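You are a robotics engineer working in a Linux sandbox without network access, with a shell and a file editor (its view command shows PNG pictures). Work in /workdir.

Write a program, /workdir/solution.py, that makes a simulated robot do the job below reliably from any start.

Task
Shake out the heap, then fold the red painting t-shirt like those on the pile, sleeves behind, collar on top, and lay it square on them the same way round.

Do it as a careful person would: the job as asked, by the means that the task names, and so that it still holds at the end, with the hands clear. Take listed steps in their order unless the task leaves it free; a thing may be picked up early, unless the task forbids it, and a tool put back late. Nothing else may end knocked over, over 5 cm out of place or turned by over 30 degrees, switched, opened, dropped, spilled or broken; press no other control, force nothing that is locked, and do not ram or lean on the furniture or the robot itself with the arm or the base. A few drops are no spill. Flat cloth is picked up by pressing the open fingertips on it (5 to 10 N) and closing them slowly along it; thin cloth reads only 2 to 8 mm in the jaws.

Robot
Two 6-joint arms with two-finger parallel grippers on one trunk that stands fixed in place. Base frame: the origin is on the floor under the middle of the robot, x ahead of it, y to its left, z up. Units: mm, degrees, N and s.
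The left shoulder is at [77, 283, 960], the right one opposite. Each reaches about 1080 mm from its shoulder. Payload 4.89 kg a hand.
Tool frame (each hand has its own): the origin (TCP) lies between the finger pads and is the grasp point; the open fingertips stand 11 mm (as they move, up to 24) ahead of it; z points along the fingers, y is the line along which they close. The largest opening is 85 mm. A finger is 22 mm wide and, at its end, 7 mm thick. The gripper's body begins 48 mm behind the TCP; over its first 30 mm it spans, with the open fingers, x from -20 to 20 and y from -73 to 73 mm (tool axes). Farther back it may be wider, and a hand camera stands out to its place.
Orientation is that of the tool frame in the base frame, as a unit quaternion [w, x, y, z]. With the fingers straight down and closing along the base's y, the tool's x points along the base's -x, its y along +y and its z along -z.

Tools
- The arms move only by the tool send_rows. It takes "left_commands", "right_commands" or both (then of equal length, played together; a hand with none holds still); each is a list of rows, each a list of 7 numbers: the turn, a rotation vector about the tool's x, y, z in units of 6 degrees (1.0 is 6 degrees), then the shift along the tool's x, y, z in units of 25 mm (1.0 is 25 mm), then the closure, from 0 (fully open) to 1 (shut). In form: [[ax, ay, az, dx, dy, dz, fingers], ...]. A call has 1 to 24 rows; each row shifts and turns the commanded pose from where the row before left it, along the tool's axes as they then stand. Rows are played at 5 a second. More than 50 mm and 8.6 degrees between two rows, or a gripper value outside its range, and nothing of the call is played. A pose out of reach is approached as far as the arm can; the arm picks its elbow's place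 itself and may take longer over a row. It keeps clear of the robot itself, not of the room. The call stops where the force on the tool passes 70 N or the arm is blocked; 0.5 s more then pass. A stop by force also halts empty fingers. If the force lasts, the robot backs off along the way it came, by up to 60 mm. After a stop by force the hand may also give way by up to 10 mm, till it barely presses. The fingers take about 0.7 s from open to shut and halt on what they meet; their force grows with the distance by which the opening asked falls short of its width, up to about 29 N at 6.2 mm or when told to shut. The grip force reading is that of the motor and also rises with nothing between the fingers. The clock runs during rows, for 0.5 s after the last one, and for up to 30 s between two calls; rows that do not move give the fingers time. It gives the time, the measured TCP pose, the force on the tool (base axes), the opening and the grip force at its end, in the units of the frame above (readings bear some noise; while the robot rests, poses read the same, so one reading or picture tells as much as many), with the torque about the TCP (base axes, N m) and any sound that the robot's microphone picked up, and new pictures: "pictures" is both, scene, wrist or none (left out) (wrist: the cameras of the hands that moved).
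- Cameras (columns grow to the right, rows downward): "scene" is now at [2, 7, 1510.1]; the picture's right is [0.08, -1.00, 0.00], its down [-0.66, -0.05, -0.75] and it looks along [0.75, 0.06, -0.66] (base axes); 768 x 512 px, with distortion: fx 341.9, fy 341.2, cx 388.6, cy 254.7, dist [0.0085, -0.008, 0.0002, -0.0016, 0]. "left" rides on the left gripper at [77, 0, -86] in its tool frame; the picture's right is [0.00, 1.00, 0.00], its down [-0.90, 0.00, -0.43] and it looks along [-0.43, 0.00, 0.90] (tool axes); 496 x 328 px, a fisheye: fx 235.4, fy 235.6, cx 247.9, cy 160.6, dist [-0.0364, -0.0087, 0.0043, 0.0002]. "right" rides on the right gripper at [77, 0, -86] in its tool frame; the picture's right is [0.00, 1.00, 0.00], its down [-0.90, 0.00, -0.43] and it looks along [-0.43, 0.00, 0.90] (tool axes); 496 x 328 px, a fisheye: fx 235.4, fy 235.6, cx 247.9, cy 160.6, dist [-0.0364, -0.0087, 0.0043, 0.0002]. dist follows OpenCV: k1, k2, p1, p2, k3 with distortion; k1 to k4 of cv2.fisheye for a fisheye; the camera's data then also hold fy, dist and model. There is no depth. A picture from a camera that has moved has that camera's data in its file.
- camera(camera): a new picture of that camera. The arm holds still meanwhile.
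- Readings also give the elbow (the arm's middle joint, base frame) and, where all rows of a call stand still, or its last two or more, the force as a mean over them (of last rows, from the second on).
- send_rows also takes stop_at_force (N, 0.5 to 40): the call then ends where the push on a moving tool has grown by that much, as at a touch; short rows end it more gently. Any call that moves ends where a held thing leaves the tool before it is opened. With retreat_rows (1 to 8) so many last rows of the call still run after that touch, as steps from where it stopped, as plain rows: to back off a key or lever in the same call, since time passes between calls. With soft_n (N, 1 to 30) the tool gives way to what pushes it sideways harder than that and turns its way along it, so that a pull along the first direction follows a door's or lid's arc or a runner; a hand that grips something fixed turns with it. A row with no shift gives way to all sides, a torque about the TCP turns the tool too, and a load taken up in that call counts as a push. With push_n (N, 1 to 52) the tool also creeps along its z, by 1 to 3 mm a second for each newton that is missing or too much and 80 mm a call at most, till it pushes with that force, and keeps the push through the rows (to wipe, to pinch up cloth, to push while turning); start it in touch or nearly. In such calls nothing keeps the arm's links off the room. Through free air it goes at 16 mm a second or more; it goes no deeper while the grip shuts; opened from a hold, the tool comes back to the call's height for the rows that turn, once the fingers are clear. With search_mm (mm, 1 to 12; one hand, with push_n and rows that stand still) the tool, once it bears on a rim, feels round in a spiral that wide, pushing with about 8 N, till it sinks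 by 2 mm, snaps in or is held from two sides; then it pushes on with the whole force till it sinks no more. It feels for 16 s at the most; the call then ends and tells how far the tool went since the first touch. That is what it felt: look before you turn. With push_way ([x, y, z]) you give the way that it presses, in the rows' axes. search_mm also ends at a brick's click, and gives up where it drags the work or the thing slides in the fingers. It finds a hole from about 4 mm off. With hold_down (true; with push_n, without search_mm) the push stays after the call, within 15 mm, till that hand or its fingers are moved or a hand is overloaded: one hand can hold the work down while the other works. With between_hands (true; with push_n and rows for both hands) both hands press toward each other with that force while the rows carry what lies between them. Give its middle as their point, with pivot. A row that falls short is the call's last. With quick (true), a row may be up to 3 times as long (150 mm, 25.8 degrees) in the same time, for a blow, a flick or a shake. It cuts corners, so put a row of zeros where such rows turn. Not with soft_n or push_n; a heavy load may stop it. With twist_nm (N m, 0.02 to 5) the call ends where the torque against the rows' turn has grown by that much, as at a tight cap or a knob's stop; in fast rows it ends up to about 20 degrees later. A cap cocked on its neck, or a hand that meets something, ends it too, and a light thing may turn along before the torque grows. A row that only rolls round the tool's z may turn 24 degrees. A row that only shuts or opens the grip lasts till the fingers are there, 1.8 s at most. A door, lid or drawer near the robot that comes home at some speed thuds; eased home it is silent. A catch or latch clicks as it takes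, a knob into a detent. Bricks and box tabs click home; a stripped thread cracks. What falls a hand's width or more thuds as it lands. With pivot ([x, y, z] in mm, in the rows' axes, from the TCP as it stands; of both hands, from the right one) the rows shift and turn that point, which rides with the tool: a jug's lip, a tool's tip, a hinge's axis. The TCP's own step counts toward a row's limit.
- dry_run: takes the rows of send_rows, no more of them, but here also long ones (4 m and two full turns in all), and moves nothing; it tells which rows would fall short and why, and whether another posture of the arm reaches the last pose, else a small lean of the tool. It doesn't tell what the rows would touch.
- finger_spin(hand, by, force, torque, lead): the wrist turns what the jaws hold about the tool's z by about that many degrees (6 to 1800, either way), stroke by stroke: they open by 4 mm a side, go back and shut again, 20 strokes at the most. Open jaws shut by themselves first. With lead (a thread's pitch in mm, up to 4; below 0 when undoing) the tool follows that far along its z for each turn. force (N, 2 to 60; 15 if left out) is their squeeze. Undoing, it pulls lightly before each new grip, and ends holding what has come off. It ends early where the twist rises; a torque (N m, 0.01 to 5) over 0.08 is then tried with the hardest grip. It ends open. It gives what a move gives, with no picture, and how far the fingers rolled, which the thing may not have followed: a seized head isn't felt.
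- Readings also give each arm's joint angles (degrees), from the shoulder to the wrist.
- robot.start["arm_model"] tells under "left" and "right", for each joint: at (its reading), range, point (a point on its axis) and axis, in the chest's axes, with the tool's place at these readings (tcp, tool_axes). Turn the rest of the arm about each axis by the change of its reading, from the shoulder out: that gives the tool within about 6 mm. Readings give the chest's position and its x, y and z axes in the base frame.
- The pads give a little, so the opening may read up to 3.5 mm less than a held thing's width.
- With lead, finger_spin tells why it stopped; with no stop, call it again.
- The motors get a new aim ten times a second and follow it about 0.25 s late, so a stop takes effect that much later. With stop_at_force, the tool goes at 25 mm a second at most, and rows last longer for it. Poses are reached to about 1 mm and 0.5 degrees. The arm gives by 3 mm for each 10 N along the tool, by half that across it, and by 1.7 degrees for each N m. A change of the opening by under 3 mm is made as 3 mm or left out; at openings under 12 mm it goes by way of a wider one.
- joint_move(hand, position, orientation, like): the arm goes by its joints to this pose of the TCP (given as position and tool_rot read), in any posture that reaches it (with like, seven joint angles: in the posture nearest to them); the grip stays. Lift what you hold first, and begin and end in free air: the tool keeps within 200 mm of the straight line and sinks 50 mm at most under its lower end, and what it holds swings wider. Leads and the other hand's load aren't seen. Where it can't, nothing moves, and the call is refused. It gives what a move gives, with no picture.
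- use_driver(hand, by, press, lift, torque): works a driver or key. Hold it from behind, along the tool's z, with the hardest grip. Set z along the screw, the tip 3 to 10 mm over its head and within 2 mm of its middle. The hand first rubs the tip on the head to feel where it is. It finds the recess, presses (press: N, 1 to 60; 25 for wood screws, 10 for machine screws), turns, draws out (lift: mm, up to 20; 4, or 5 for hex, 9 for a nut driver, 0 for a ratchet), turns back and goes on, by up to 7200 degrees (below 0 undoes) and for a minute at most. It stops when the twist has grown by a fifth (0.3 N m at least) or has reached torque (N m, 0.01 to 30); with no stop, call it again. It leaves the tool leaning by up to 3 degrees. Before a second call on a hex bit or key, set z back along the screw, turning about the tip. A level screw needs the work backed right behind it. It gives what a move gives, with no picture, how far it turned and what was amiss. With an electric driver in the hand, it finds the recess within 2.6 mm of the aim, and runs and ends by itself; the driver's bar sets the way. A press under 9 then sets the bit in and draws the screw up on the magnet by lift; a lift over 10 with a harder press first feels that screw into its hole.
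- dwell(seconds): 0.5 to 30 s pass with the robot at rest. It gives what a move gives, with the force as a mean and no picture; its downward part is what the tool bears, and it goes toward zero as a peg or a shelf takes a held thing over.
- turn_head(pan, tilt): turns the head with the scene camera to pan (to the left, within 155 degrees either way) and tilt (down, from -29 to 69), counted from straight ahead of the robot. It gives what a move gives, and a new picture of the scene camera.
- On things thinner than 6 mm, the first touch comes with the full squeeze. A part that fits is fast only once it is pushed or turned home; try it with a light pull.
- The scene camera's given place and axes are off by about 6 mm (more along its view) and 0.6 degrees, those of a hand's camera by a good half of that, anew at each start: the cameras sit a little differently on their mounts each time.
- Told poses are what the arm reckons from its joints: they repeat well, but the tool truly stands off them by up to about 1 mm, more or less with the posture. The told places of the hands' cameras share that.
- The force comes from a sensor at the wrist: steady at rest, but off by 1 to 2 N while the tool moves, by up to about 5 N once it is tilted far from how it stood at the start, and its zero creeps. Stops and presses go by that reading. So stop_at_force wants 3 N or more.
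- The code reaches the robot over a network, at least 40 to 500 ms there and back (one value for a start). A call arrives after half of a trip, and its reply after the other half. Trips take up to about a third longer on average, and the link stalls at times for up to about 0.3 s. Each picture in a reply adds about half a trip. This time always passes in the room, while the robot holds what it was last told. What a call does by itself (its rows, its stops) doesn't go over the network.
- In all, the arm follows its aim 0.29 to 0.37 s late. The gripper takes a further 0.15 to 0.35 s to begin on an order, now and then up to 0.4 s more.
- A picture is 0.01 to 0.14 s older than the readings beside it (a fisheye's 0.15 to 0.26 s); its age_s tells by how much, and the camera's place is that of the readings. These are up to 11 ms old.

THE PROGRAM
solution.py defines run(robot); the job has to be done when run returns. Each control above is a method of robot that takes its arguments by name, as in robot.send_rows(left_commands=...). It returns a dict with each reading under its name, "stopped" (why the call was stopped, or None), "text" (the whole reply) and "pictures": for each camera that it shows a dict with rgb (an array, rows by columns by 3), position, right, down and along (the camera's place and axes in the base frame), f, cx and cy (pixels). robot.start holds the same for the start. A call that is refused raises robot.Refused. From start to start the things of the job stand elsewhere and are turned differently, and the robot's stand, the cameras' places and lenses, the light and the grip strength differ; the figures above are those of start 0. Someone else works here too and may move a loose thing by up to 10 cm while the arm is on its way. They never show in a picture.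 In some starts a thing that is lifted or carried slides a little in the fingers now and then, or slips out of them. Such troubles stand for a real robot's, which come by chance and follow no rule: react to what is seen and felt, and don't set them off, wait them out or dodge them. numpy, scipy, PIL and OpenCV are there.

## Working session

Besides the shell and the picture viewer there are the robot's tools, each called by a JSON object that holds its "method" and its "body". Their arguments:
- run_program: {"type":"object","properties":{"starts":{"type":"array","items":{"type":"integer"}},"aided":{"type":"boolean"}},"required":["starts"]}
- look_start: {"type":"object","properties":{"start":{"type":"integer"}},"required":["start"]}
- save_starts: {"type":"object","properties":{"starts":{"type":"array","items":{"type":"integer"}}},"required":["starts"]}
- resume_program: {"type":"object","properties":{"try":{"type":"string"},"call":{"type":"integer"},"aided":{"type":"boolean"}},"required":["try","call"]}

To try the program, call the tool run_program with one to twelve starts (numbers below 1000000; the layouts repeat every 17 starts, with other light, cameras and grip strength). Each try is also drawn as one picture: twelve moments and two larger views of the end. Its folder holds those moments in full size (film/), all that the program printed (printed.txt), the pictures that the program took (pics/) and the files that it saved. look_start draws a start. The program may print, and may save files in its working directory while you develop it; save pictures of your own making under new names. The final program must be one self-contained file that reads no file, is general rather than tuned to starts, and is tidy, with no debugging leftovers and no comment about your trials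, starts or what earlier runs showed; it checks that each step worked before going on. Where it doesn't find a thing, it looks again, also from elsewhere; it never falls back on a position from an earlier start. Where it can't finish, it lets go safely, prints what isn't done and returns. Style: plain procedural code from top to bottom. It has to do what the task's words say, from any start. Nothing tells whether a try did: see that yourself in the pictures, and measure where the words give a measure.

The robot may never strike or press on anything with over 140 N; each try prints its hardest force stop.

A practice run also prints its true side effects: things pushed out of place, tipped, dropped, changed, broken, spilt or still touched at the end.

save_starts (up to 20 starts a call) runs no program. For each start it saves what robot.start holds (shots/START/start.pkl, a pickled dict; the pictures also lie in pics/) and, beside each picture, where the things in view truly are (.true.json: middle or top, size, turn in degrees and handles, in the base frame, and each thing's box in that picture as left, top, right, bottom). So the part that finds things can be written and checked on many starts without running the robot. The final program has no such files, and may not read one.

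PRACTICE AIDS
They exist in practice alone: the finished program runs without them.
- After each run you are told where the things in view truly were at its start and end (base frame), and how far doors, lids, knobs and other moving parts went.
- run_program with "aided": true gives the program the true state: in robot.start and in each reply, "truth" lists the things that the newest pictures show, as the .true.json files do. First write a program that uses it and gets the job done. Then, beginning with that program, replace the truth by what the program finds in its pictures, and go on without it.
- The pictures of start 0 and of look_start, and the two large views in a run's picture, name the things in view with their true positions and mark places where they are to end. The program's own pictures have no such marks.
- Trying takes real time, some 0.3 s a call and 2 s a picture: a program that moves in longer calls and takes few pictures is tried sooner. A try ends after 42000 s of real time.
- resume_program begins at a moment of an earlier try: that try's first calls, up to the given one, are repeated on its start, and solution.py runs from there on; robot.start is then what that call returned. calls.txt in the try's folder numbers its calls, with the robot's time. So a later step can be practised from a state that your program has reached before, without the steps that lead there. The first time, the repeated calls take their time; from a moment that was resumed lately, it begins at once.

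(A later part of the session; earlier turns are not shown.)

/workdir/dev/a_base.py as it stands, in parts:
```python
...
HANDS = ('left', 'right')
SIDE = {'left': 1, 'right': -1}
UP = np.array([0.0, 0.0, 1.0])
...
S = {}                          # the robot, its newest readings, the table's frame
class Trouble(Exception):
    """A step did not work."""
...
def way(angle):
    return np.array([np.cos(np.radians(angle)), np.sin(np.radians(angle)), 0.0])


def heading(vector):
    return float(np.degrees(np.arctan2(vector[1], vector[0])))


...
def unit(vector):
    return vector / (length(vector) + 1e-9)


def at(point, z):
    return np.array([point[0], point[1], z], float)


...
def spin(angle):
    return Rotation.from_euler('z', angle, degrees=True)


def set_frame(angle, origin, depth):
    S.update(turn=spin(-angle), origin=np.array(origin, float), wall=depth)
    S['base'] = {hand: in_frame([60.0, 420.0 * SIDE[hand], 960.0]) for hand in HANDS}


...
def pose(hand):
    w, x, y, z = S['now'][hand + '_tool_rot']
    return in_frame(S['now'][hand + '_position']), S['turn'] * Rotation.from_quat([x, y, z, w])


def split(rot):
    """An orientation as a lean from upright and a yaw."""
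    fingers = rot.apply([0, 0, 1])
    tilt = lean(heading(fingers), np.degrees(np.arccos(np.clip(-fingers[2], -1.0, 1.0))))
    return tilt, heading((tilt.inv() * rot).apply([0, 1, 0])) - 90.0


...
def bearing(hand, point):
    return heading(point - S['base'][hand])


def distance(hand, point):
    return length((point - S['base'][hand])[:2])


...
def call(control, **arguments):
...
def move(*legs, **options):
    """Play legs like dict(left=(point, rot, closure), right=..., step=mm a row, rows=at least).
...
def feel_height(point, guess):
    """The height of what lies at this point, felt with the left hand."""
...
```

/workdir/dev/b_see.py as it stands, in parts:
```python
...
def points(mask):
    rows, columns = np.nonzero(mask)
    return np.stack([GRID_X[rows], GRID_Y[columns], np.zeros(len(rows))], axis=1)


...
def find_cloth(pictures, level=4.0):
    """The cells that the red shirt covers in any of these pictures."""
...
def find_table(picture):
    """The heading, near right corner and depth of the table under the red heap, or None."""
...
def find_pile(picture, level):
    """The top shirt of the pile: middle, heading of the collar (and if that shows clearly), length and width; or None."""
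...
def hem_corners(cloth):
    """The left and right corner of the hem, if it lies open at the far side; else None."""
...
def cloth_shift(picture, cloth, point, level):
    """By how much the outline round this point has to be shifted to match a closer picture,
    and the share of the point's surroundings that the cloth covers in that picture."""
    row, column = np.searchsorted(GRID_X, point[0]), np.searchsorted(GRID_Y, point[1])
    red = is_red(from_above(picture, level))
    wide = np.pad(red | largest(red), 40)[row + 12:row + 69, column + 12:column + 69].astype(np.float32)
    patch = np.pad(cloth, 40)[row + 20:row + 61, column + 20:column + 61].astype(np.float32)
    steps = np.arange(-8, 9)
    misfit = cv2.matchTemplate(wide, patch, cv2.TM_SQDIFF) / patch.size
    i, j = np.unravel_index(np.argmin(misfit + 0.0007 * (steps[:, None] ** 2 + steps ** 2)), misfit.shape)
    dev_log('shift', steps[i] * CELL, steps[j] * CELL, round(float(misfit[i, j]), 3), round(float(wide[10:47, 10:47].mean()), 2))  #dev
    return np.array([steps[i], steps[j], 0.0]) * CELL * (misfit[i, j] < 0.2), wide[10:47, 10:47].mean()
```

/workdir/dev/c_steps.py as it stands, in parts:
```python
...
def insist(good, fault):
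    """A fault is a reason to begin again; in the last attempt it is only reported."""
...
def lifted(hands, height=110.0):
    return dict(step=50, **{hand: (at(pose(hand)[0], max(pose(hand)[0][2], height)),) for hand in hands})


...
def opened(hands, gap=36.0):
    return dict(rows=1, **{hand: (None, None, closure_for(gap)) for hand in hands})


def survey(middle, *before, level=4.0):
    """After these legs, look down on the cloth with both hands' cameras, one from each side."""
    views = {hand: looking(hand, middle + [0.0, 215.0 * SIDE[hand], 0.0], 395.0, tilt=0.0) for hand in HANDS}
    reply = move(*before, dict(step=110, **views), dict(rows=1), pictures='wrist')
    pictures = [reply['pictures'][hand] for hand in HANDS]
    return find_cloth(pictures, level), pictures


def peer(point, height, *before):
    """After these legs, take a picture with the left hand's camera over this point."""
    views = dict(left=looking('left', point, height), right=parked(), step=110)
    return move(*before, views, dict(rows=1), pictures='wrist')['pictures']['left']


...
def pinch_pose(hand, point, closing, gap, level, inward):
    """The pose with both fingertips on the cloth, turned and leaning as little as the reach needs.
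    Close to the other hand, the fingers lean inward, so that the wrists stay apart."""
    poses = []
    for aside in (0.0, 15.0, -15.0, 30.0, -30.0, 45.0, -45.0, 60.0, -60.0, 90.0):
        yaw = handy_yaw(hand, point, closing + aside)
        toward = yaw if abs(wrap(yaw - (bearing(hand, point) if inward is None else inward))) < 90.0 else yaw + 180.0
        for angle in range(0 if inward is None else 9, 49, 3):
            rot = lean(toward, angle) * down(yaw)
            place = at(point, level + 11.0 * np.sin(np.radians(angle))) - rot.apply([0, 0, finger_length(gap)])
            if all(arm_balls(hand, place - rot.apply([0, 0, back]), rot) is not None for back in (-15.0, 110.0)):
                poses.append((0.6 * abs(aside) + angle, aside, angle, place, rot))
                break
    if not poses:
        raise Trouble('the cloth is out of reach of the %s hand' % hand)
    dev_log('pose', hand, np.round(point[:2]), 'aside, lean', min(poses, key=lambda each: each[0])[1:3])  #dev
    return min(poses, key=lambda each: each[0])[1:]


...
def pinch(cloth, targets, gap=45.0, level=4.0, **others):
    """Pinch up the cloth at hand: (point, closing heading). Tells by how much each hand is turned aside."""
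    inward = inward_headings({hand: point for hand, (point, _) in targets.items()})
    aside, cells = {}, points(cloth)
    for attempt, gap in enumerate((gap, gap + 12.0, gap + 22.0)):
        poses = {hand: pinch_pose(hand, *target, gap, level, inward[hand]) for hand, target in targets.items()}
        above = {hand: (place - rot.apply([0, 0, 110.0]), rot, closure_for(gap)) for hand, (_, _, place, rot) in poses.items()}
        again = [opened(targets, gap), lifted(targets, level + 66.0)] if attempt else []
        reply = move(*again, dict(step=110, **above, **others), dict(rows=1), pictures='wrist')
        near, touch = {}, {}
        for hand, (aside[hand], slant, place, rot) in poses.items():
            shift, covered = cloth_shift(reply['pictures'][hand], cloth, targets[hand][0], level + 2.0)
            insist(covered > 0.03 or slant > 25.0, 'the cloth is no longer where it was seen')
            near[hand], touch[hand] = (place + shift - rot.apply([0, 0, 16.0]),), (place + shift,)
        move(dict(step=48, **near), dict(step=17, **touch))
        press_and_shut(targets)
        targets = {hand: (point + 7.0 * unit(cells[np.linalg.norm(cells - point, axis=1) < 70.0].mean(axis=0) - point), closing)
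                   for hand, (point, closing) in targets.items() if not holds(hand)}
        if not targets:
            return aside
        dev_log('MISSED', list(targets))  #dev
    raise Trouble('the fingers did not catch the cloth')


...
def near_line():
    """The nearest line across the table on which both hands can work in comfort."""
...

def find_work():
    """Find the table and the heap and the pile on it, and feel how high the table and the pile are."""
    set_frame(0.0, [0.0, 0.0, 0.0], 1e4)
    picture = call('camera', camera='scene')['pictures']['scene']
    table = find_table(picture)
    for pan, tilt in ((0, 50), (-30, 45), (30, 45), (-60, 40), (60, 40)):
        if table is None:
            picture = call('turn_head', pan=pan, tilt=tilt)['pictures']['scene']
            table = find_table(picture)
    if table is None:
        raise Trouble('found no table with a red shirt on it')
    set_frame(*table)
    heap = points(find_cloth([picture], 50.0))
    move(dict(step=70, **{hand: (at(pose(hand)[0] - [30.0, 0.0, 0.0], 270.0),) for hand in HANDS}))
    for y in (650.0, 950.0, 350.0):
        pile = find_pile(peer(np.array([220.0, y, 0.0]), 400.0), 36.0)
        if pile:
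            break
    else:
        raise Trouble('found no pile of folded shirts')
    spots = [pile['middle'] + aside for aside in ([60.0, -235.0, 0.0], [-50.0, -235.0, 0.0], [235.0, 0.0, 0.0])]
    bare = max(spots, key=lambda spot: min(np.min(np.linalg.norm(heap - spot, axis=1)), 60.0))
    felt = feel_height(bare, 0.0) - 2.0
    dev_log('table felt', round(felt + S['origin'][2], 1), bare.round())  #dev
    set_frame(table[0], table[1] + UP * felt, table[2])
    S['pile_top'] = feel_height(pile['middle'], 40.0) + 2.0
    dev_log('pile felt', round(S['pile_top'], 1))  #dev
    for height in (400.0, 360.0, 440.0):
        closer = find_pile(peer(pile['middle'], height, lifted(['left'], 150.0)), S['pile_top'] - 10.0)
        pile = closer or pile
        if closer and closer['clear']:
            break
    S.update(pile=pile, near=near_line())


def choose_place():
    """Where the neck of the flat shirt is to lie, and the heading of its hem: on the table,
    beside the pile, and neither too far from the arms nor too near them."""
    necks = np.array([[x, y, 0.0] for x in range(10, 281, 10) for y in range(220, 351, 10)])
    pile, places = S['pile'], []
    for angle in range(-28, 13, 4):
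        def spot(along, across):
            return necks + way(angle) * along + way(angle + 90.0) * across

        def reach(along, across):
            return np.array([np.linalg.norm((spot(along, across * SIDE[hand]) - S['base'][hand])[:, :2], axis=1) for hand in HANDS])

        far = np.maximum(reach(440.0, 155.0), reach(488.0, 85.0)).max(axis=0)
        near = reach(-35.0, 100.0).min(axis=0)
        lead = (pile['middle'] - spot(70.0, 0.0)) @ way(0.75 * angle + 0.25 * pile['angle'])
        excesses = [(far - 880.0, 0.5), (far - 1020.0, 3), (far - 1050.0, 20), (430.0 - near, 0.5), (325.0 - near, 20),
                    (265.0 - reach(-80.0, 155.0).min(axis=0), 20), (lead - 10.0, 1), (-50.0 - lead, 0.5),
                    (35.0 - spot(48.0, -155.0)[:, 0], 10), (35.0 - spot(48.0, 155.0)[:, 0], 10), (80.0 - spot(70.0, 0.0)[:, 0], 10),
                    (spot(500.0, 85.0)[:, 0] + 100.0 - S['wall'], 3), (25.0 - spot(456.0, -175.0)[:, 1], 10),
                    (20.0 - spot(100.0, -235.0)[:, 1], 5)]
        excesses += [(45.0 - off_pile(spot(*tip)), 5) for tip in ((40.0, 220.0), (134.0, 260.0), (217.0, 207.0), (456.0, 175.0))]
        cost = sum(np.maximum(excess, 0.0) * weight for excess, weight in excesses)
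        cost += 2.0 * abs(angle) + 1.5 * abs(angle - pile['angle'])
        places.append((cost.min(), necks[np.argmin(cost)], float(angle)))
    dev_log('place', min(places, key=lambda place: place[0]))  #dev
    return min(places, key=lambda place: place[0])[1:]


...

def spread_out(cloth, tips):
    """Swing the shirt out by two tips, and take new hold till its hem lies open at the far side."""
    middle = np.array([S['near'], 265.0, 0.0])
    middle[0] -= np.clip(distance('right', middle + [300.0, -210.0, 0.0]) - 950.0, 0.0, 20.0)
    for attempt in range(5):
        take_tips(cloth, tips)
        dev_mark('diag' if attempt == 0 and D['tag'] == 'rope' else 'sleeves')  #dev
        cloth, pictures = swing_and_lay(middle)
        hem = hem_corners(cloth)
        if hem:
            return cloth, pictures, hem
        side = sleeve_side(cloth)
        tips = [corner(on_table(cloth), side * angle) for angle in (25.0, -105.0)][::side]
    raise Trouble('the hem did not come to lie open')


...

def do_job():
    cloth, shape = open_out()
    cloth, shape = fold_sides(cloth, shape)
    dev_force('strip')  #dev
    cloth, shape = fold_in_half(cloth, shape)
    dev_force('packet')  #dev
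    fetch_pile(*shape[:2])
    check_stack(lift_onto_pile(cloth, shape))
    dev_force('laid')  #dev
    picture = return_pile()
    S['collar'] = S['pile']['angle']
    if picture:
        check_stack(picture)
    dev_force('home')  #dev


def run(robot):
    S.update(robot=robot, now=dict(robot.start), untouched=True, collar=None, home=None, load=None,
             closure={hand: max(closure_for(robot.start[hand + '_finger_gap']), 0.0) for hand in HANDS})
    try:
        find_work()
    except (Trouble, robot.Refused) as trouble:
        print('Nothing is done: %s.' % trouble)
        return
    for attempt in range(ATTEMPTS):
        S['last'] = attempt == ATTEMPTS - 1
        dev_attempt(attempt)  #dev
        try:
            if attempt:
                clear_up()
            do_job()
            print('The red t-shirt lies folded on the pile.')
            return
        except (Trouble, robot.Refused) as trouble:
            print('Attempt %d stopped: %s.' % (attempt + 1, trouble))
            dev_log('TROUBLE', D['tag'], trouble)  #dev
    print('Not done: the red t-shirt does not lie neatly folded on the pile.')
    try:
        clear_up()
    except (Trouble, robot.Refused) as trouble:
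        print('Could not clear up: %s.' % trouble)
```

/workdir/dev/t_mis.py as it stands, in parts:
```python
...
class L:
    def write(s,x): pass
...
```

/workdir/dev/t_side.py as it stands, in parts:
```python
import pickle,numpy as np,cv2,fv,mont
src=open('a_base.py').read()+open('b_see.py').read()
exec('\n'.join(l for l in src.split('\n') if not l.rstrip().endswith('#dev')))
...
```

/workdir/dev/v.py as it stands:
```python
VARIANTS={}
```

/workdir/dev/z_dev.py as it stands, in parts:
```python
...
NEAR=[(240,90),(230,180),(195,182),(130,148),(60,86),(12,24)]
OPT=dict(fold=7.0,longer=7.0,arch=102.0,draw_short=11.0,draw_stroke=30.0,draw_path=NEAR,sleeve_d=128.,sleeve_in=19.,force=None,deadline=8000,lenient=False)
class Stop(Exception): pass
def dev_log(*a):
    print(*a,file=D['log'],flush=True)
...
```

View /tmp/m.png

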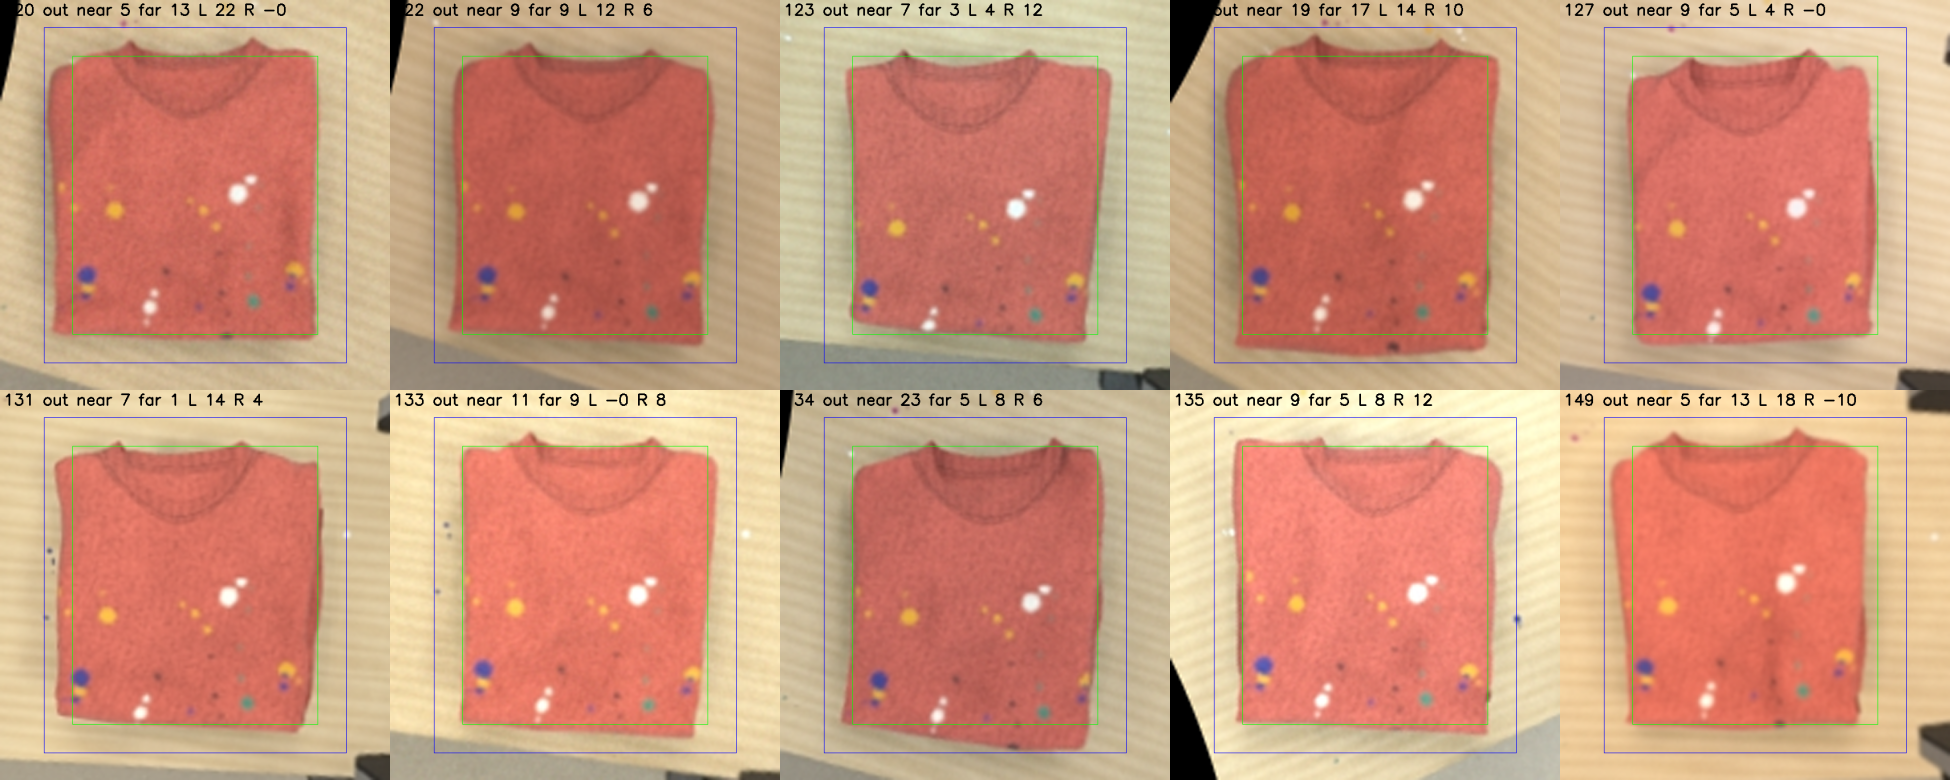

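```bash
cd /workdir/runs; python3 - <<'E'
import re,glob,numpy as np
for d in sorted(glob.glob('015_*')+glob.glob('020_*')):
    t=open(d+'/log.txt').read()
    if 'final' not in t or "('hem', 'sleeve')" in t.split('\n')[0]: continue
    P=re.findall(r'^pile \[.*?\] \S+ \[(\S+) (\S+)\]',t,re.M); P=np.array(P,float)
    felt=re.search(r'pile felt (\S+)',t)[1]; tf=re.search(r'table felt (\S+)',t)[1]
    strip=re.findall(r'shape strip \[ *(\S+) +(\S+?) *\] (\S+) len (\d+) \n +L (\[.*\]) \n +R (\[.*\])',t)[-1]; pk=re.findall(r'shape packet \[ *(\S+) +(\S+?) *\] (\S+) len (\d+) \n +L (\[.*\]) \n +R (\[.*\])',t)
    a=np.radians(float(strip[2])); fold=(np.array(pk[0][:2],float)-np.array(strip[:2],float))@[np.cos(a),np.sin(a)]
    W=lambda s:np.median(np.array(eval(s[4]))-np.array(eval(s[5])))
    half=t[t.index('shape strip'):]; sh=re.findall(r'^shift (\S+) (\S+)',half,re.M)
    fin=re.findall(r'final off.*',t)[-1]
    print(d[4:],'tab',tf,'felt',felt,'pile',P[1],'all',P[1:].mean(0).round(),'strip',strip[3],W(strip),'fold at',round(fold),'packet',pk[0][3],W(pk[0]),'far end',round(fold+int(pk[0][3])),'aim',round(2*(P[1][0]+19)+7),'sh',[(int(float(a)),int(float(b))) for a,b in sh[:4]],fin[6:-17])
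E
```

```text
start102 tab 738.2 felt 43.2 pile [225. 204.] all [225. 204.] strip 465 209.0 fold at 263 packet 254 204.5 far end 517 aim 495 sh [(-4, 0), (-6, -2), (0, 2), (-6, -4)] off 0 7 turn 2 size 243 x 223 
start104 tab 738.2 felt 44.3 pile [225. 204.] all [225. 204.] strip 471 215.0 fold at 254 packet 250 213.0 far end 504 aim 495 sh [(0, -4), (0, 0), (0, 4), (4, -8)] off -3 -1 turn -3 size 242 x 224 
start108 tab 738.4 felt 42.0 pile [227. 205.] all [227. 205.] strip 471 206.0 fold at 258 packet 244 204.0 far end 502 aim 499 sh [(-2, 2), (4, -2), (4, 4), (4, -4)] off -2 0 turn -1 size 239 x 218 
start109 tab 738.5 felt 43.8 pile [223. 203.] all [224. 203.] strip 468 212.0 fold at 263 packet 242 207.0 far end 505 aim 491 sh [(-2, 2), (-2, -2), (2, 6), (-4, -12)] off -0 -0 turn 2 size 244 x 219 
start111 tab 738.3 felt 44.9 pile [222. 201.] all [222. 201.] strip 466 207.0 fold at 248 packet 238 198.0 far end 486 aim 489 sh [(-4, 0), (-4, 0), (0, 2), (8, -10)] off 2 2 turn 4 size 228 x 208 
start113 tab 738.1 felt 44.2 pile [221. 200.] all [221. 200.] strip 469 210.0 fold at 258 packet 242 206.0 far end 500 aim 487 sh [(-8, -4), (-4, -2), (0, 6), (-4, -8)] off -2 -1 turn -1 size 235 x 222 
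start120 tab 738.1 felt 44.3 pile [227. 206.] all [227. 206.] strip 477 218.0 fold at 271 packet 258 211.5 far end 529 aim 499 sh [(0, 2), (0, -2), (2, 4), (2, -14)] off 1 4 turn 2 size 246 x 224 
start122 tab 738.7 felt 43.9 pile [226. 205.] all [226. 205.] strip 477 206.0 fold at 258 packet 252 209.5 far end 510 aim 497 sh [(4, -4), (-2, 0), (2, 4), (8, -4)] off 4 1 turn -1 size 242 x 217 
start123 tab 738.1 felt 44.9 pile [222. 202.] all [224. 203.] strip 471 200.0 fold at 263 packet 240 197.0 far end 503 aim 489 sh [(-2, 0), (2, -2), (-4, 2), (-6, -6)] off -1 5 turn -1 size 231 x 214 
start124 tab 738.5 felt 45.0 pile [230. 208.] all [230. 208.] strip 481 213.0 fold at 277 packet 266 210.0 far end 543 aim 505 sh [(4, 2), (4, 2), (4, 6), (4, -6)] off -4 2 turn 3 size 261 x 223 
start127 tab 737.9 felt 44.0 pile [222. 201.] all [222. 201.] strip 478 202.0 fold at 266 packet 247 193.0 far end 513 aim 489 sh [(-2, 2), (2, -4), (0, 6), (10, -8)] off -2 3 turn 5 size 239 x 206 
start131 tab 738.0 felt 44.7 pile [225. 203.] all [225. 203.] strip 471 202.0 fold at 260 packet 249 212.0 far end 509 aim 495 sh [(-2, 2), (-2, -2), (0, -2), (-2, -6)] off -2 5 turn 0 size 235 x 222 
start133 tab 737.9 felt 45.4 pile [226. 205.] all [226. 205.] strip 470 201.0 fold at 263 packet 254 196.0 far end 517 aim 497 sh [(-2, 4), (-4, -2), (0, 0), (-2, -8)] off -0 1 turn -0 size 244 x 210 
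start134 tab 738.3 felt 44.5 pile [227. 205.] all [227. 205.] strip 477 210.0 fold at 283 packet 257 191.5 far end 540 aim 499 sh [(-2, -4), (2, 0), (2, 4), (2, 2)] off -6 -1 turn -0 size 253 x 210 
start135 tab 738.1 felt 44.6 pile [227. 206.] all [226. 205.] strip 473 213.0 fold at 266 packet 250 206.5 far end 516 aim 499 sh [(4, -2), (2, -2), (2, 4), (2, -4)] off 3 0 turn 1 size 238 x 219 
start149 tab 738.0 felt 44.2 pile [223. 201.] all [223. 202.] strip 467 212.0 fold at 266 packet 251 197.5 far end 517 aim 491 sh [(-4, -8), (-8, 2), (-2, -6), (-4, -14)] off -0 5 turn 4 size 244 x 212 
```

```bash
cd /workdir/dev; python3 - <<'E'
def rep(s,old,new):
    assert s.count(old)==1,(s.count(old),old)
    return s.replace(old,new)
s=open('b_see.py').read()
s=rep(s,"(misfit[i, j] < 0.2)","(misfit[i, j] < 0.4)")
open('b_see.py','w').write(s)
s=open('c_steps.py').read()
s=rep(s,"for hand, (aside[hand], slant, place, rot) in poses.items():","for hand, (aside[hand], place, rot) in poses.items():")
s=rep(s,"for hand, (_, _, place, rot) in poses.items()}","for hand, (_, place, rot) in poses.items()}")
s=rep(s,"covered > 0.03 or slant > 25.0","covered > 0.03")
s=rep(s,"poses.append((0.6 * abs(aside) + angle, aside, angle, place, rot))","poses.append((0.6 * abs(aside) + angle, aside, place, rot))")
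s=rep(s,"'aside, lean', min(poses, key=lambda each: each[0])[1:3])","'aside, lean', (lambda b: (b[1], round(b[0] - 0.6 * abs(b[1]))))(min(poses, key=lambda each: each[0])))")
s=rep(s,'''def spread_out(cloth, tips):''','''def draw_nearer(cloth, hem, hand):
    """Draw the shirt by its side toward this arm, so that the hand reaches its corner of the hem. Then look at it."""
    tip, outward = hem[HANDS.index(hand)], heading(hem[0] - hem[1]) - 90.0
    dev_log('nearer', hand, tip.round(), round(distance(hand, tip)))  #dev
    pinch(cloth, {hand: (tip - way(outward) * 150.0 - way(outward + 90.0) * SIDE[hand] * 20.0, outward + 90.0)})
    pull = unit(way(outward) + way(bearing(hand, tip))) * (distance(hand, tip) - 975.0)
    move(dict(step=25, **{hand: (pose(hand)[0] - pull - UP * 10.0,)}))
    return survey(S['shirt'], opened([hand]), lifted([hand]))


def spread_out(cloth, tips):''')
s=rep(s,'''        hem = hem_corners(cloth)
        if hem:
''','''        hem = hem_corners(cloth)
        for i, hand in enumerate(HANDS):
            if hem and distance(hand, hem[i]) > OPT['reach']:
                cloth, pictures = draw_nearer(cloth, hem, hand)
                hem = hem_corners(cloth)
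        if hem:
''')
s=rep(s,'''        far = np.maximum(reach(440.0, 155.0), reach(488.0, 85.0)).max(axis=0)
''','''        hem = reach(440.0, 155.0).max(axis=0)
        far = np.maximum(hem, reach(488.0, 85.0).max(axis=0))
''')
s=rep(s,"(far - 1020.0, 3), (far - 1050.0, 20),","(far - 1020.0, 3), (far - 1090.0, 20), (hem - 1025.0, 20),\n                   ")
s=rep(s,"(35.0 - spot(48.0, -155.0)[:, 0], 10), (35.0 - spot(48.0, 155.0)[:, 0], 10),","(42.0 - spot(48.0, -155.0)[:, 0], 12), (42.0 - spot(48.0, 155.0)[:, 0], 12),")
old=s[s.index('def find_work():'):s.index('def choose_place():')]
new='''def find_work():
    """Find the table with the heap on it, and raise the hands over it."""
    set_frame(0.0, [0.0, 0.0, 0.0], 1e4)
    picture = call('camera', camera='scene')['pictures']['scene']
    table = find_table(picture)
    for pan, tilt in ((0, 50), (-30, 45), (30, 45), (-60, 40), (60, 40)):
        if table is None:
            picture = call('turn_head', pan=pan, tilt=tilt)['pictures']['scene']
            table = find_table(picture)
    if table is None:
        raise Trouble('found no table with a red shirt on it')
    set_frame(*table)
    S.update(heap=points(find_cloth([picture], 50.0)), near=near_line())
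    move(dict(step=70, **{hand: (at(pose(hand)[0] - [30.0, 0.0, 0.0], 270.0),) for hand in HANDS}))


def study_pile():
    """Find the pile, feel how high the table and the pile are, and note its size and where its collar is."""
    for y in (650.0, 950.0, 350.0):
        pile = find_pile(peer(np.array([220.0, y, 0.0]), 400.0), 36.0)
        if pile:
            break
    else:
        raise Trouble('found no pile of folded shirts')
    spots = [pile['middle'] + aside for aside in ([60.0, -235.0, 0.0], [-50.0, -235.0, 0.0], [235.0, 0.0, 0.0])]
    bare = max(spots, key=lambda spot: min(np.min(np.linalg.norm(S['heap'] - spot, axis=1)), 60.0))
    felt = feel_height(bare, 0.0) - 2.0
    dev_log('table felt', round(felt + S['origin'][2], 1), bare.round())  #dev
    if felt > 15.0:
        raise Trouble('something lay where the table was felt')
    S['origin'] = S['origin'] + UP * felt
    S['pile_top'] = feel_height(pile['middle'], 40.0) + 2.0
    dev_log('pile felt', round(S['pile_top'], 1))  #dev
    for height in (400.0, 360.0, 440.0):
        closer = find_pile(peer(pile['middle'], height, lifted(['left'], 150.0)), S['pile_top'] - 10.0)
        pile = closer or pile
        if closer and closer['clear']:
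            break
    S['pile'] = pile


'''
s=s.replace(old,new)
s=rep(s,'''def do_job():
''','''def do_job():
    if S['pile'] is None:
        study_pile()
''')
s=rep(s,"untouched=True, collar=None,","untouched=True, pile=None, collar=None,")
open('c_steps.py','w').write(s)
s=open('z_dev.py').read()
s=rep(s,"draw_short=11.0","draw_short=14.0,reach=1040.")
open('z_dev.py','w').write(s)
E
grep -n "base" a_base.py | head -3; cat fake.py | head -80
```

```text
73:    S['base'] = {hand: in_frame([60.0, 420.0 * SIDE[hand], 960.0]) for hand in HANDS}
104:    return heading(point - S['base'][hand])
108:    return length((point - S['base'][hand])[:2])
import pickle,json,sys,os,numpy as np,cv2
from scipy.spatial.transform import Rotation as Rot
exec(open('/workdir/dev/lib1.py').read().split("SIDE={'left'")[0].split('def init')[0]); SIDE={'left':1,'right':-1}
exec('def joints'+open('/workdir/dev/lib1.py').read().split('def joints')[1])
class Refused(Exception): pass
SH=np.array([(0,25),(60,0),(155,48),(271,134),(207,217),(172,206),(175,456)],float); SH=np.vstack([SH,SH[::-1]*[-1,1]])
def segdist(a,b,c,d):
    t=np.linspace(0,1,8)[:,None]; P=a+(b-a)*t; Q=c+(d-c)*t
    return np.linalg.norm(P[:,None]-Q[None],axis=2).min()
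class Fake:
    Refused=Refused
    def __init__(s,n,G):
        s.G=G; s.n=n; s.start=pickle.load(open(f'/workdir/shots/{n%17}/start.pkl','rb'))
        s.tr=json.load(open(f'/workdir/shots/{n%17}/pics/000_scene.true.json'))['things']+json.load(open(f'/workdir/shots/{n%17}/pics/000_left.true.json'))['things']
        s.r=dict(s.start); s.r['text']=''; s.poly=None; s.cmd={}; s.minarm=1e9; s.bad=[]; s.last={}; s.rays={}; s.minshelf=1e9
    def world(s,released):
        G=s.G; tag=G['D']['tag']; way=G['way']; S=G['S']
        L,R=G['pose']('left')[0],G['pose']('right')[0]
        def put(o,a,pts): return np.array([o+way(a)*x+way(a+90)*y for x,y in pts])[:,:2]
        if S['wall']>5000: return
        if s.poly is None:
            o=[x for x in s.tr if x['name'].startswith('red paint')][0]; c=G['in_frame'](o['centre']); k=G['in_frame'](o['own_corners'][2]); a=G['heading'](k-c)
            s.poly=put(c,a,[(70,-35),(125,-35),(125,35),(70,35),(40,100),(-60,95),(-90,0),(-60,-95),(40,-100)])
            ps=[x for x in s.tr if x['name'].startswith('folded')]
            if ps: o=max(ps,key=lambda x:x['centre'][2]); s.pile=(G['in_frame'](o['centre']),o['yaw']+90+np.degrees(S['turn'].as_rotvec()[2]))
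            else: s.pile=(np.array([170+s.n%17*3,640+(s.n%3)*40,0.]),[-22,22][s.n%2])
            K={0:(218,736,8),1:(219,734,14),2:(205,728,8),4:(158,672,3),5:(231,762,26),6:(188,628,12),7:(203,729,-1),8:(213,747,10),9:(180,685,-18),10:(205,651,-18),11:(209,655,-25),13:(215,674,-5),14:(175,647,5)}.get(s.n%17)
            if K: s.pile=(np.array([K[0],K[1],0.]),K[2])
        if released:
            P={h:G['in_frame'](p) for h,p in s.rel.items()}
            if tag=='rope':
                e=P['left']; st=np.array([425,e[1]+np.sqrt(600**2-(425-e[0])**2),0]); s.poly=put(e,G['heading'](st-e),[(-10,0),(200,60),(380,50),(550,0),(380,-50),(200,-60)])
            if tag in('diag','sleeves','flat'):
                m=(P['left']+P['right'])/2; a=G['heading'](P['left']-P['right'])-90; s.m,s.a=m,a
                if tag=='diag': s.poly=put(m,a,[(0,-225),(170,-195),(325,25),(260,85),(205,65),(0,235)])
                if tag=='sleeves': s.poly=put(m,a,[(0,-230),(50,-190),(280,-215),(352,120),(70,172),(60,215),(0,230)])
                if tag=='flat': s.poly=put(m,a,[(d*1.04-455,np.clip(b,-275,275)) for b,d in SH]); s.lim=[-275,275]; s.hl=[-999,999]
            if tag[:-1] in('sleeve','hem') and tag[-1] in 'LR':
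                i=int(tag[-1]=='L'); (s.lim if tag[0]=='s' else s.hl)[i]=105*(1 if i else -1)
                s.poly=put(s.m,s.a,[(d*1.04-455,np.clip(b,*(s.lim if d<300 else s.hl))) for b,d in SH])
            if tag=='half':
                m=sum(P.values())/len(P); s.poly=put(m,s.a,[(50,105),(50,-105),(-190,-105),(-190,105)])
            if tag in('clear','rope'): s.on=False
            if tag=='clear': s.poly=put(P['left'],0,[(70,-35),(125,-35),(125,35),(70,35),(40,100),(-60,95),(-90,0),(-60,-95),(40,-100)])
            if tag=='laid': s.poly=put(sum(P.values())/2,s.pile[1],[(-25,105),(-25,-105),(215,-105),(215,105)]); s.on=True
    def shove(s,p,R):
        G=s.G; way=G['way']; p=G['in_frame'](p); R=G['S']['turn']*R
        if G['D']['tag'] not in('fetch','return') or p[2]>22: return
        c,a=s.pile; yaw=G['split'](R)[1]; k=round((G['heading'](c-p)-a)/90); half=122 if k%2==0 else 113
        if (c-p)@way(a+90*k)<half+2:
            na=a+(yaw-a+45)%90-45; nc=G['at'](p,0)+way(na+90*k)*half
            if getattr(s,'on',0): s.poly=(G['spin'](na-a).apply(np.c_[s.poly,np.zeros(len(s.poly))]-G['at'](c,0))+nc)[:,:2]
            s.pile=(nc,na)
    def render(s,h):
        G=s.G; pic=dict(s.start['pictures'][h])
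        if h=='scene': return pic
        p=np.array(s.r[h+'_position']); q=s.r[h+'_tool_rot']; R=Rot.from_quat([*q[1:],q[0]])
        pic.update(position=p+R.apply([77,0,-86]),right=R.apply([0,1,0]),down=R.apply([-0.9026,0,-0.4305]),along=R.apply([-0.4305,0,0.9026]))
        if h not in s.rays:
            uv=np.stack(np.meshgrid(np.arange(496.),np.arange(328.)),-1).reshape(-1,1,2); K=np.array([[pic['f'],0,pic['cx']],[0,pic['fy'],pic['cy']],[0,0,1]])
            s.rays[h]=cv2.fisheye.undistortPoints(uv,K,np.array(pic['dist'][:4],float)).reshape(328,496,2)
        xy=s.rays[h]; A=G['S']['turn'].apply(np.array([pic['right'],pic['down'],pic['along']])); d=xy[...,:1]*A[0]+xy[...,1:]*A[1]+A[2]; o=G['in_frame'](pic['position'])
        tex=np.zeros((1100,1700,3),np.uint8)+120; tex[200:1000,200:1500]=(200,175,125)
        def px(P): return np.round(np.asarray(P)[:,1::-1]+200).astype(np.int32)
        def samp(t,z):
            P=o+d*((z-o[2])/np.minimum(d[...,2:],-0.01)); return cv2.remap(t,(P[...,1]+200).astype(np.float32),(P[...,0]+200).astype(np.float32),cv2.INTER_LINEAR)
        end=getattr(s,'on',0)
        t2=np.zeros_like(tex); c,a=s.pile; way=G['way']
        cv2.fillPoly(t2,[px([c+way(a)*x+way(a+90)*y for x,y in((113,105),(113,-105),(-113,-105),(-113,105))])],(100,165,110))
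        cv2.ellipse(t2,tuple(px([c+way(a)*113])[0].tolist()),(60,60),-a,180,360,(80,135,90),12)
        cv2.fillPoly(t2 if end else tex,[px(s.poly)],(175,75,65))
        im=samp(tex,5); i2=samp(t2,59 if end else 34); m=i2.max(2)>60; im[m]=i2[m]
        g=s.r[h+'_finger_gap']; x=int(20+g*1.0)
        for sg in (-1,1): cv2.fillPoly(im,[np.array([(248+sg*x,205),(248+sg*(x+25),205),(248+sg*(x+130),328),(248+sg*(x-10),328)])],(40,40,40))
        pic['rgb']=im; return pic
    def rep(s,dt,cams=(),released=False,stopped=None):
        s.r['time_s']=round(s.r['time_s']+dt+0.8,1); s.G['S']['now'].update(s.r); s.world(released)
        s.r['pictures']={c:s.render(c) for c in cams}; s.r['stopped']=stopped
        return dict(s.r)
    def send_rows(s,left_commands=None,right_commands=None,quick=False,pictures='none',push_n=None,stop_at_force=None,**k):
```

```bash
cd /workdir/dev; python3 - <<'E'
def rep(s,old,new):
    assert s.count(old)==1,(s.count(old),old)
    return s.replace(old,new)
s=open('a_base.py').read()
s=rep(s,"S.update(turn=spin(-angle), origin","S.update(heading=angle, turn=spin(-angle), origin")
open('a_base.py','w').write(s)
s=open('c_steps.py').read()
s=rep(s,'''    if felt > 15.0:
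        raise Trouble('something lay where the table was felt')
    S['origin'] = S['origin'] + UP * felt
''','''    insist(felt < 15.0, 'something lay where the table was felt')
    set_frame(S['heading'], S['origin'] + UP * felt, S['wall'])
''')
open('c_steps.py','w').write(s)
E
./mk.sh a_base.py b_see.py c_steps.py z_dev.py v.py; sed -n 80,200p fake.py | cut -c1-260; timeout 550 python3 -u fake.py 2>&1 | grep -vE "^final" | cut -c1-230
```

```text
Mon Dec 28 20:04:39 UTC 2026
    def send_rows(s,left_commands=None,right_commands=None,quick=False,pictures='none',push_n=None,stop_at_force=None,**k):
        cm={h:r for h,r in (('left',left_commands),('right',right_commands)) if r}; n=len(next(iter(cm.values()))); G=s.G
        assert all(1<=len(r)<=24 and len(r)==n for r in cm.values())
        st={}; s.rel={}; stopped=None
        for h in SIDE:
            q=s.r[h+'_tool_rot']; st[h]=[np.array(s.r[h+'_position']),Rot.from_quat([*q[1:],q[0]])]
            if h in cm and h in s.cmd: st[h][0]=s.cmd.pop(h)
        for i in range(n):
            for h,rows in cm.items():
                r=rows[i]; p,R=st[h]; m=3 if quick else 1
                if np.linalg.norm(r[3:6])*25>50*m or np.linalg.norm(r[:3])*6>8.6*m or not 0<=r[6]<=1: raise Refused(str(r))
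                p=p+R.apply(np.array(r[3:6])*25); R=R*Rot.from_rotvec(np.radians(np.array(r[:3])*6)); st[h]=[p,R]
                j=joints(h,p,R); tag=G['D']['tag']
                if h=='left': s.shove(p,R)
                pf=G['in_frame'](p); w=G['in_frame'](p-R.apply([0,0,242]))
                if G['distance'](h,w)<(285 if pf[2]<70 else 240): s.bad.append((tag,h,'near',round(G['distance'](h,w)),pf.round().tolist()))
                if j is None or j[2]<5 or j[2]>160 or abs(j[5])>170 or j[1]>110 or j[1]<-90 or abs(j[0])>165 or not 12<j[4]<168: s.bad.append((tag,h,G['in_frame'](p).round().tolist(),None if j is None else j.round().tolist()))
                elif h in s.last and np.abs(j-s.last[h]).max()>42: s.bad.append((tag,h,'jump',(j-s.last[h]).round().tolist()))
                if j is not None: s.last[h]=j
                if s.r[h+'_finger_gap']<6 and r[6]<0.9 and tag not in('start',): s.rel[h]=p
                s.r[h+'_finger_gap']=max(3,85*(1-r[6]))
            B={h:G['arm_balls'](h,G['in_frame'](st[h][0]),G['S']['turn']*st[h][1]) for h in SIDE}
            for h,b in B.items():
                if b is not None:
                    room=np.linalg.norm(np.minimum(b[:,:3]-G['SHELF'],0),axis=1)-b[:,3]
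                    if room.min()<s.minshelf and G['D']['n']>1: s.minshelf=room.min(); s.shelftag=(G['D']['tag'],h,int(room.argmin()),(b[room.argmin(),:3]-G['SHELF']).round().tolist())
            if B['left'] is not None and B['right'] is not None:
                a,b=B['left'],B['right']; d=(np.linalg.norm(a[:,None,:3]-b[None,:,:3],axis=2)-a[:,None,3]-b[None,:,3]).min()
                if d<s.minarm: s.minarm=d; s.armtag=(G['D']['tag'],G['D']['n'],i,[int(v) for v in np.unravel_index((np.linalg.norm(a[:,None,:3]-b[None,:,:3],axis=2)-a[:,None,3]-b[None,:,3]).argmin(),(10,10))],[G['in_frame'](st[h][0]).round().tolist() for h in 
            if stop_at_force and G['in_frame'](st['left'][0])[2]<(24+41 if np.linalg.norm((G['in_frame'](st['left'][0])-s.pile[0])[:2])<120 else 27): stopped='force'; break
        for h in cm:
            p,R=st[h]; q=R.as_quat(); s.r[h+'_position']=p.tolist(); s.r[h+'_tool_rot']=[q[3],*q[:3]]
            z=G['in_frame'](p)[2]; s.r[h+'_force']=[0,0,7.0 if z<45 or (z<95 and G['D']['tag'] in('clear','heap')) else 0.0]
            if push_n: s.cmd[h]=p+R.apply([0,0,2])
        return s.rep(0.2*n+(2 if push_n else 0),{'none':[],'wrist':list(cm),'both':list(cm)+['scene'],'scene':['scene']}[pictures],bool(s.rel),stopped)
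    def camera(s,camera): return s.rep(-0.5,[camera])
    def turn_head(s,**k): return s.rep(0.5,['scene'])
    def dwell(s,seconds): return s.rep(seconds)
if __name__=='__main__':
    for n in [int(a) for a in sys.argv[1:]] or range(17):
        G={}; exec(open('/workdir/solution.py').read(),G); G['D']['fake']=True
        os.makedirs(f'/tmp/f/x_start{n}',exist_ok=True); os.chdir(f'/tmp/f/x_start{n}')
        r=Fake(n,G); print(n,end=' '); G['run'](r)
        print('    t',r.r['time_s'],'calls',G['D']['n'],'arms',round(r.minarm),r.armtag,'shelf',round(r.minshelf),r.shelftag,'bad',len(r.bad),r.bad[:3]); os.system(r"grep -h '^place\|^fetch\|^return\|^back\|TROUBLE\|Error' log.txt | sed 's/np.float64//g;s/arra
0 final off 13 -1 turn 0 size 245 x 215 fill 1.00 green 0
The red t-shirt lies folded on the pile.
    t 198.9 calls 86 arms 86 ('half', 67, 0, [5, 6], [[108.0, 423.0, 29.0], [49.0, 255.0, 29.0]]) shelf 26 ('heap', 'left', 8, [-81.0, 556.0, 55.0]) bad 0 []
place ((123.38281841943757), ([ 50., 350.,   0.]), -20.0)|fetch: along -240 across 422 turn 28|fetch: shift 0 goal (([141.76226793, 314.79875374,   0.        ]), -19|fetch: along -169 across 9 turn 0|return: off [ 73. 413.   0.] t
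1 final off 13 -0 turn 0 size 245 x 215 fill 1.00 green 0
The red t-shirt lies folded on the pile.
    t 199.9 calls 87 arms 95 ('half', 67, 0, [8, 8], [[203.0, 353.0, 29.0], [180.0, 178.0, 29.0]]) shelf 23 ('flat', 'left', 6, [-67.0, 391.0, -61.0]) bad 0 []
place ((131.026708847742), ([160., 270.,   0.]), -8.0)|fetch: along -273 across 471 turn 22|fetch: shift 0 goal (([258.60515019, 252.83179035,   0.        ]), -7.|fetch: along -169 across 9 turn 0|return: off [-40. 473.   0.] turn
2 final off 14 -3 turn 0 size 245 x 215 fill 1.00 green 0
The red t-shirt lies folded on the pile.
    t 208.9 calls 90 arms 35 ('rope', 20, 6, [1, 6], [[376.0, 467.0, 136.0], [72.0, 70.0, 136.0]]) shelf 27 ('flat', 'right', 4, [-60.0, -33.0, -61.0]) bad 0 []
place ((108.84741147399215), ([ 90., 270.,   0.]), -8.0)|fetch: along -221 across 473 turn 16|fetch: shift 0 goal (([189.69918398, 252.0094558 ,   0.        ]), -8.|fetch: along -169 across 9 turn 0|return: off [ 14. 467.   0.] tu
3 final off 14 -0 turn -0 size 245 x 216 fill 1.00 green 0
The red t-shirt lies folded on the pile.
    t 206.1 calls 89 arms 38 ('half', 70, 0, [9, 8], [[180.0, 345.0, 73.0], [160.0, 173.0, 73.0]]) shelf 19 ('flat', 'right', 4, [-45.0, -36.0, -61.0]) bad 0 []
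place ((151.76015313501918), ([110., 270.,   0.]), -8.0)|fetch: along -250 across 381 turn 30|fetch: shift 0 goal (([207.28178104, 251.42705883,   0.        ]), -7.|fetch: along -168 across 9 turn 0|return: off [-29. 380.   0.] tu
4 final off 15 0 turn -0 size 246 x 216 fill 1.00 green 8
The red t-shirt lies folded on the pile.
    t 198.1 calls 86 arms 92 ('half', 67, 0, [8, 8], [[171.0, 347.0, 29.0], [171.0, 173.0, 29.0]]) shelf 24 ('half', 'left', 4, [-2.0, 325.0, -89.0]) bad 0 []
place ((91.10911804044565), ([140., 260.,   0.]), 0.0)|fetch: along -252 across 412 turn 3|fetch: shift 0 goal (([241.77607067, 260.        ,   0.        ]), 0.0|fetch: along -167 across 9 turn 0|return: off [-85. 403.   0.] turn 
5 final off 14 -0 turn 0 size 245 x 215 fill 1.00 green 0
The red t-shirt lies folded on the pile.
    t 200.7 calls 89 arms 94 ('half', 67, 0, [8, 8], [[218.0, 356.0, 29.0], [206.0, 181.0, 29.0]]) shelf 8 ('flat', 'right', 6, [-46.0, 131.0, -61.0]) bad 0 []
place ((88.82678086900533), ([180., 270.,   0.]), -4.0)|fetch: along -255 across 494 turn 30|fetch: shift 0 goal (([282.67200152, 263.59015479,   0.        ]), -4.|fetch: along -169 across 8 turn 0|return: off [-52. 490.   0.] tur
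6 final off 15 -0 turn -0 size 245 x 216 fill 1.00 green 8
The red t-shirt lies folded on the pile.
    t 201.1 calls 87 arms 73 ('sleeves', 33, 6, [6, 6], [[435.0, 337.0, 133.0], [401.0, 74.0, 136.0]]) shelf 55 ('rope', 'right', 6, [-51.0, -74.0, -84.0]) bad 0 []
place ((404.14905496293017), ([ 30., 240.,   0.]), -4.0)|fetch: along -137 across 398 turn 16|fetch: shift 0 goal (([128.23338989, 233.41312154,   0.        ]), -4.|fetch: along -168 across 8 turn 0|return: off [ 59. 386.   0.] tu
7 final off 15 -0 turn -0 size 245 x 215 fill 1.00 green 4
The red t-shirt lies folded on the pile.
    t 199.7 calls 87 arms 95 ('half', 67, 0, [8, 8], [[173.0, 353.0, 29.0], [150.0, 178.0, 29.0]]) shelf 26 ('heap', 'left', 8, [-81.0, 556.0, 55.0]) bad 0 []
place ((91.66700241514383), ([130., 270.,   0.]), -8.0)|fetch: along -259 across 468 turn 7|fetch: shift 0 goal (([227.81601186, 253.3008079 ,   0.        ]), -7.|fetch: along -169 across 9 turn 0|return: off [-26. 466.   0.] turn
8 final off 14 0 turn 0 size 245 x 215 fill 1.00 green 0
The red t-shirt lies folded on the pile.
    t 201.7 calls 88 arms 92 ('half', 67, 0, [8, 8], [[236.0, 339.0, 29.0], [245.0, 165.0, 29.0]]) shelf 10 ('heap', 'left', 6, [-78.0, 251.0, 14.0]) bad 0 []
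place ((190.1592425082514), ([210., 250.,   0.]), 4.0)|fetch: along -233 across 498 turn 6|fetch: shift 0 goal (([311.14338781, 255.21652225,   0.        ]), 3.9|fetch: along -169 across 9 turn 0|return: off [-98. 483.   0.] turn 
9 final off 18 -2 turn 0 size 244 x 216 fill 1.00 green 304
The red t-shirt lies folded on the pile.
    t 202.7 calls 89 arms 63 ('sleeveR', 45, 4, [8, 6], [[360.0, 671.0, 300.0], [278.0, 381.0, 120.0]]) shelf 14 ('flat', 'left', 6, [-55.0, 443.0, -61.0]) bad 0 []
place ((116.62446538415531), ([170., 290.,   0.]), 0.0)|fetch: along -256 across 392 turn -18|fetch: shift 0 goal (([227.34714626, 293.        ,   0.        ]), 0.0|fetch: along -209 across 10 turn 0|return: off [-47. 382.   0.] t
10 final off 15 -0 turn 0 size 245 x 216 fill 1.00 green 0
The red t-shirt lies folded on the pile.
    t 197.9 calls 86 arms 95 ('half', 67, 0, [8, 8], [[63.0, 343.0, 29.0], [40.0, 168.0, 29.0]]) shelf 26 ('heap', 'left', 8, [-81.0, 556.0, 55.0]) bad 0 []
place ((178.11261348000448), ([ 20., 260.,   0.]), -8.0)|fetch: along -139 across 415 turn -10|fetch: shift 0 goal (([118.92725395, 244.30010493,   0.        ]), -7.|fetch: along -168 across 8 turn 0|return: off [ 85. 398.   0.] t
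11 final off 13 -1 turn -0 size 244 x 216 fill 1.00 green 0
The red t-shirt lies folded on the pile.
    t 204.9 calls 87 arms 36 ('half', 68, 0, [9, 8], [[106.0, 366.0, 29.0], [71.0, 199.0, 29.0]]) shelf 26 ('heap', 'left', 8, [-81.0, 556.0, 55.0]) bad 0 []
place ((381.38099033961686), ([ 60., 290.,   0.]), -12.0)|fetch: along -198 across 394 turn -13|fetch: shift 0 goal (([157.05771265, 263.59149343,   0.        ]), -11|fetch: along -168 across 8 turn 0|return: off [ 50. 383.   0.] 
12 final off 14 0 turn -0 size 244 x 216 fill 1.00 green 0
The red t-shirt lies folded on the pile.
    t 210.9 calls 91 arms 95 ('half', 67, 0, [8, 8], [[193.0, 343.0, 29.0], [170.0, 168.0, 29.0]]) shelf 23 ('half', 'left', 4, [14.0, 275.0, -88.0]) bad 0 []
place ((182.2521561935793), ([150., 260.,   0.]), -8.0)|fetch: along -269 across 386 turn -14|fetch: shift 0 goal (([213.16641056, 249.50304539,   0.        ]), -7.|fetch: along -208 across 9 turn 0|return: off [ -9. 382.   0.] tu
13 final off 13 -6 turn 0 size 245 x 215 fill 1.00 green 0
The red t-shirt lies folded on the pile.
    t 206.1 calls 88 arms 31 ('flat', 37, 10, [1, 6], [[61.0, 522.0, 430.0], [-82.0, 253.0, 430.0]]) shelf 48 ('heap', 'left', 8, [-103.0, 548.0, 39.0]) bad 0 []
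place ((1026.5647389545234), ([ 60., 350.,   0.]), -28.0)|back 80.0|fetch: along -202 across 367 turn 23|fetch: shift 0 goal (([ 73.4664363 , 333.87412073,   0.        ]), -27|fetch: along -169 across 8 turn 0|return: off [138. 33
14 final off 14 -0 turn -0 size 245 x 215 fill 1.00 green 0
The red t-shirt lies folded on the pile.
    t 196.7 calls 86 arms 95 ('half', 67, 0, [8, 8], [[173.0, 353.0, 29.0], [150.0, 178.0, 29.0]]) shelf 22 ('half', 'left', 4, [6.0, 288.0, -87.0]) bad 0 []
place ((93.5345706550684), ([130., 270.,   0.]), -8.0)|fetch: along -281 across 381 turn 13|fetch: shift 0 goal (([233.6984166 , 254.20506648,   0.        ]), -7.|fetch: along -169 across 8 turn 0|return: off [-59. 384.   0.] turn
15 final off 15 -0 turn -0 size 245 x 216 fill 1.00 green 0
The red t-shirt lies folded on the pile.
    t 198.9 calls 87 arms 95 ('half', 67, 0, [8, 8], [[203.0, 353.0, 29.0], [180.0, 178.0, 29.0]]) shelf 23 ('flat', 'right', 6, [-67.0, 115.0, -61.0]) bad 0 []
place ((125.22256131176316), ([160., 270.,   0.]), -8.0)|fetch: along -261 across 376 turn 30|fetch: shift 0 goal (([253.45643621, 255.14908054,   0.        ]), -8.|fetch: along -168 across 9 turn 0|return: off [-40. 376.   0.] tu
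16 final off 14 -0 turn -0 size 245 x 215 fill 1.00 green 0
The red t-shirt lies folded on the pile.
    t 219.1 calls 94 arms 93 ('half', 67, 0, [8, 8], [[228.0, 369.0, 29.0], [191.0, 199.0, 29.0]]) shelf 11 ('flat', 'left', 6, [-50.0, 395.0, -61.0]) bad 0 []
place ((202.7446183448205), ([180., 290.,   0.]), -12.0)|fetch: along -314 across 388 turn -10|fetch: shift 60 goal (([279.8009257 , 269.82994623,   0.        ]), -1|fetch: along -248 across 377 turn -10|fetch: shift 0 goal (([279
```

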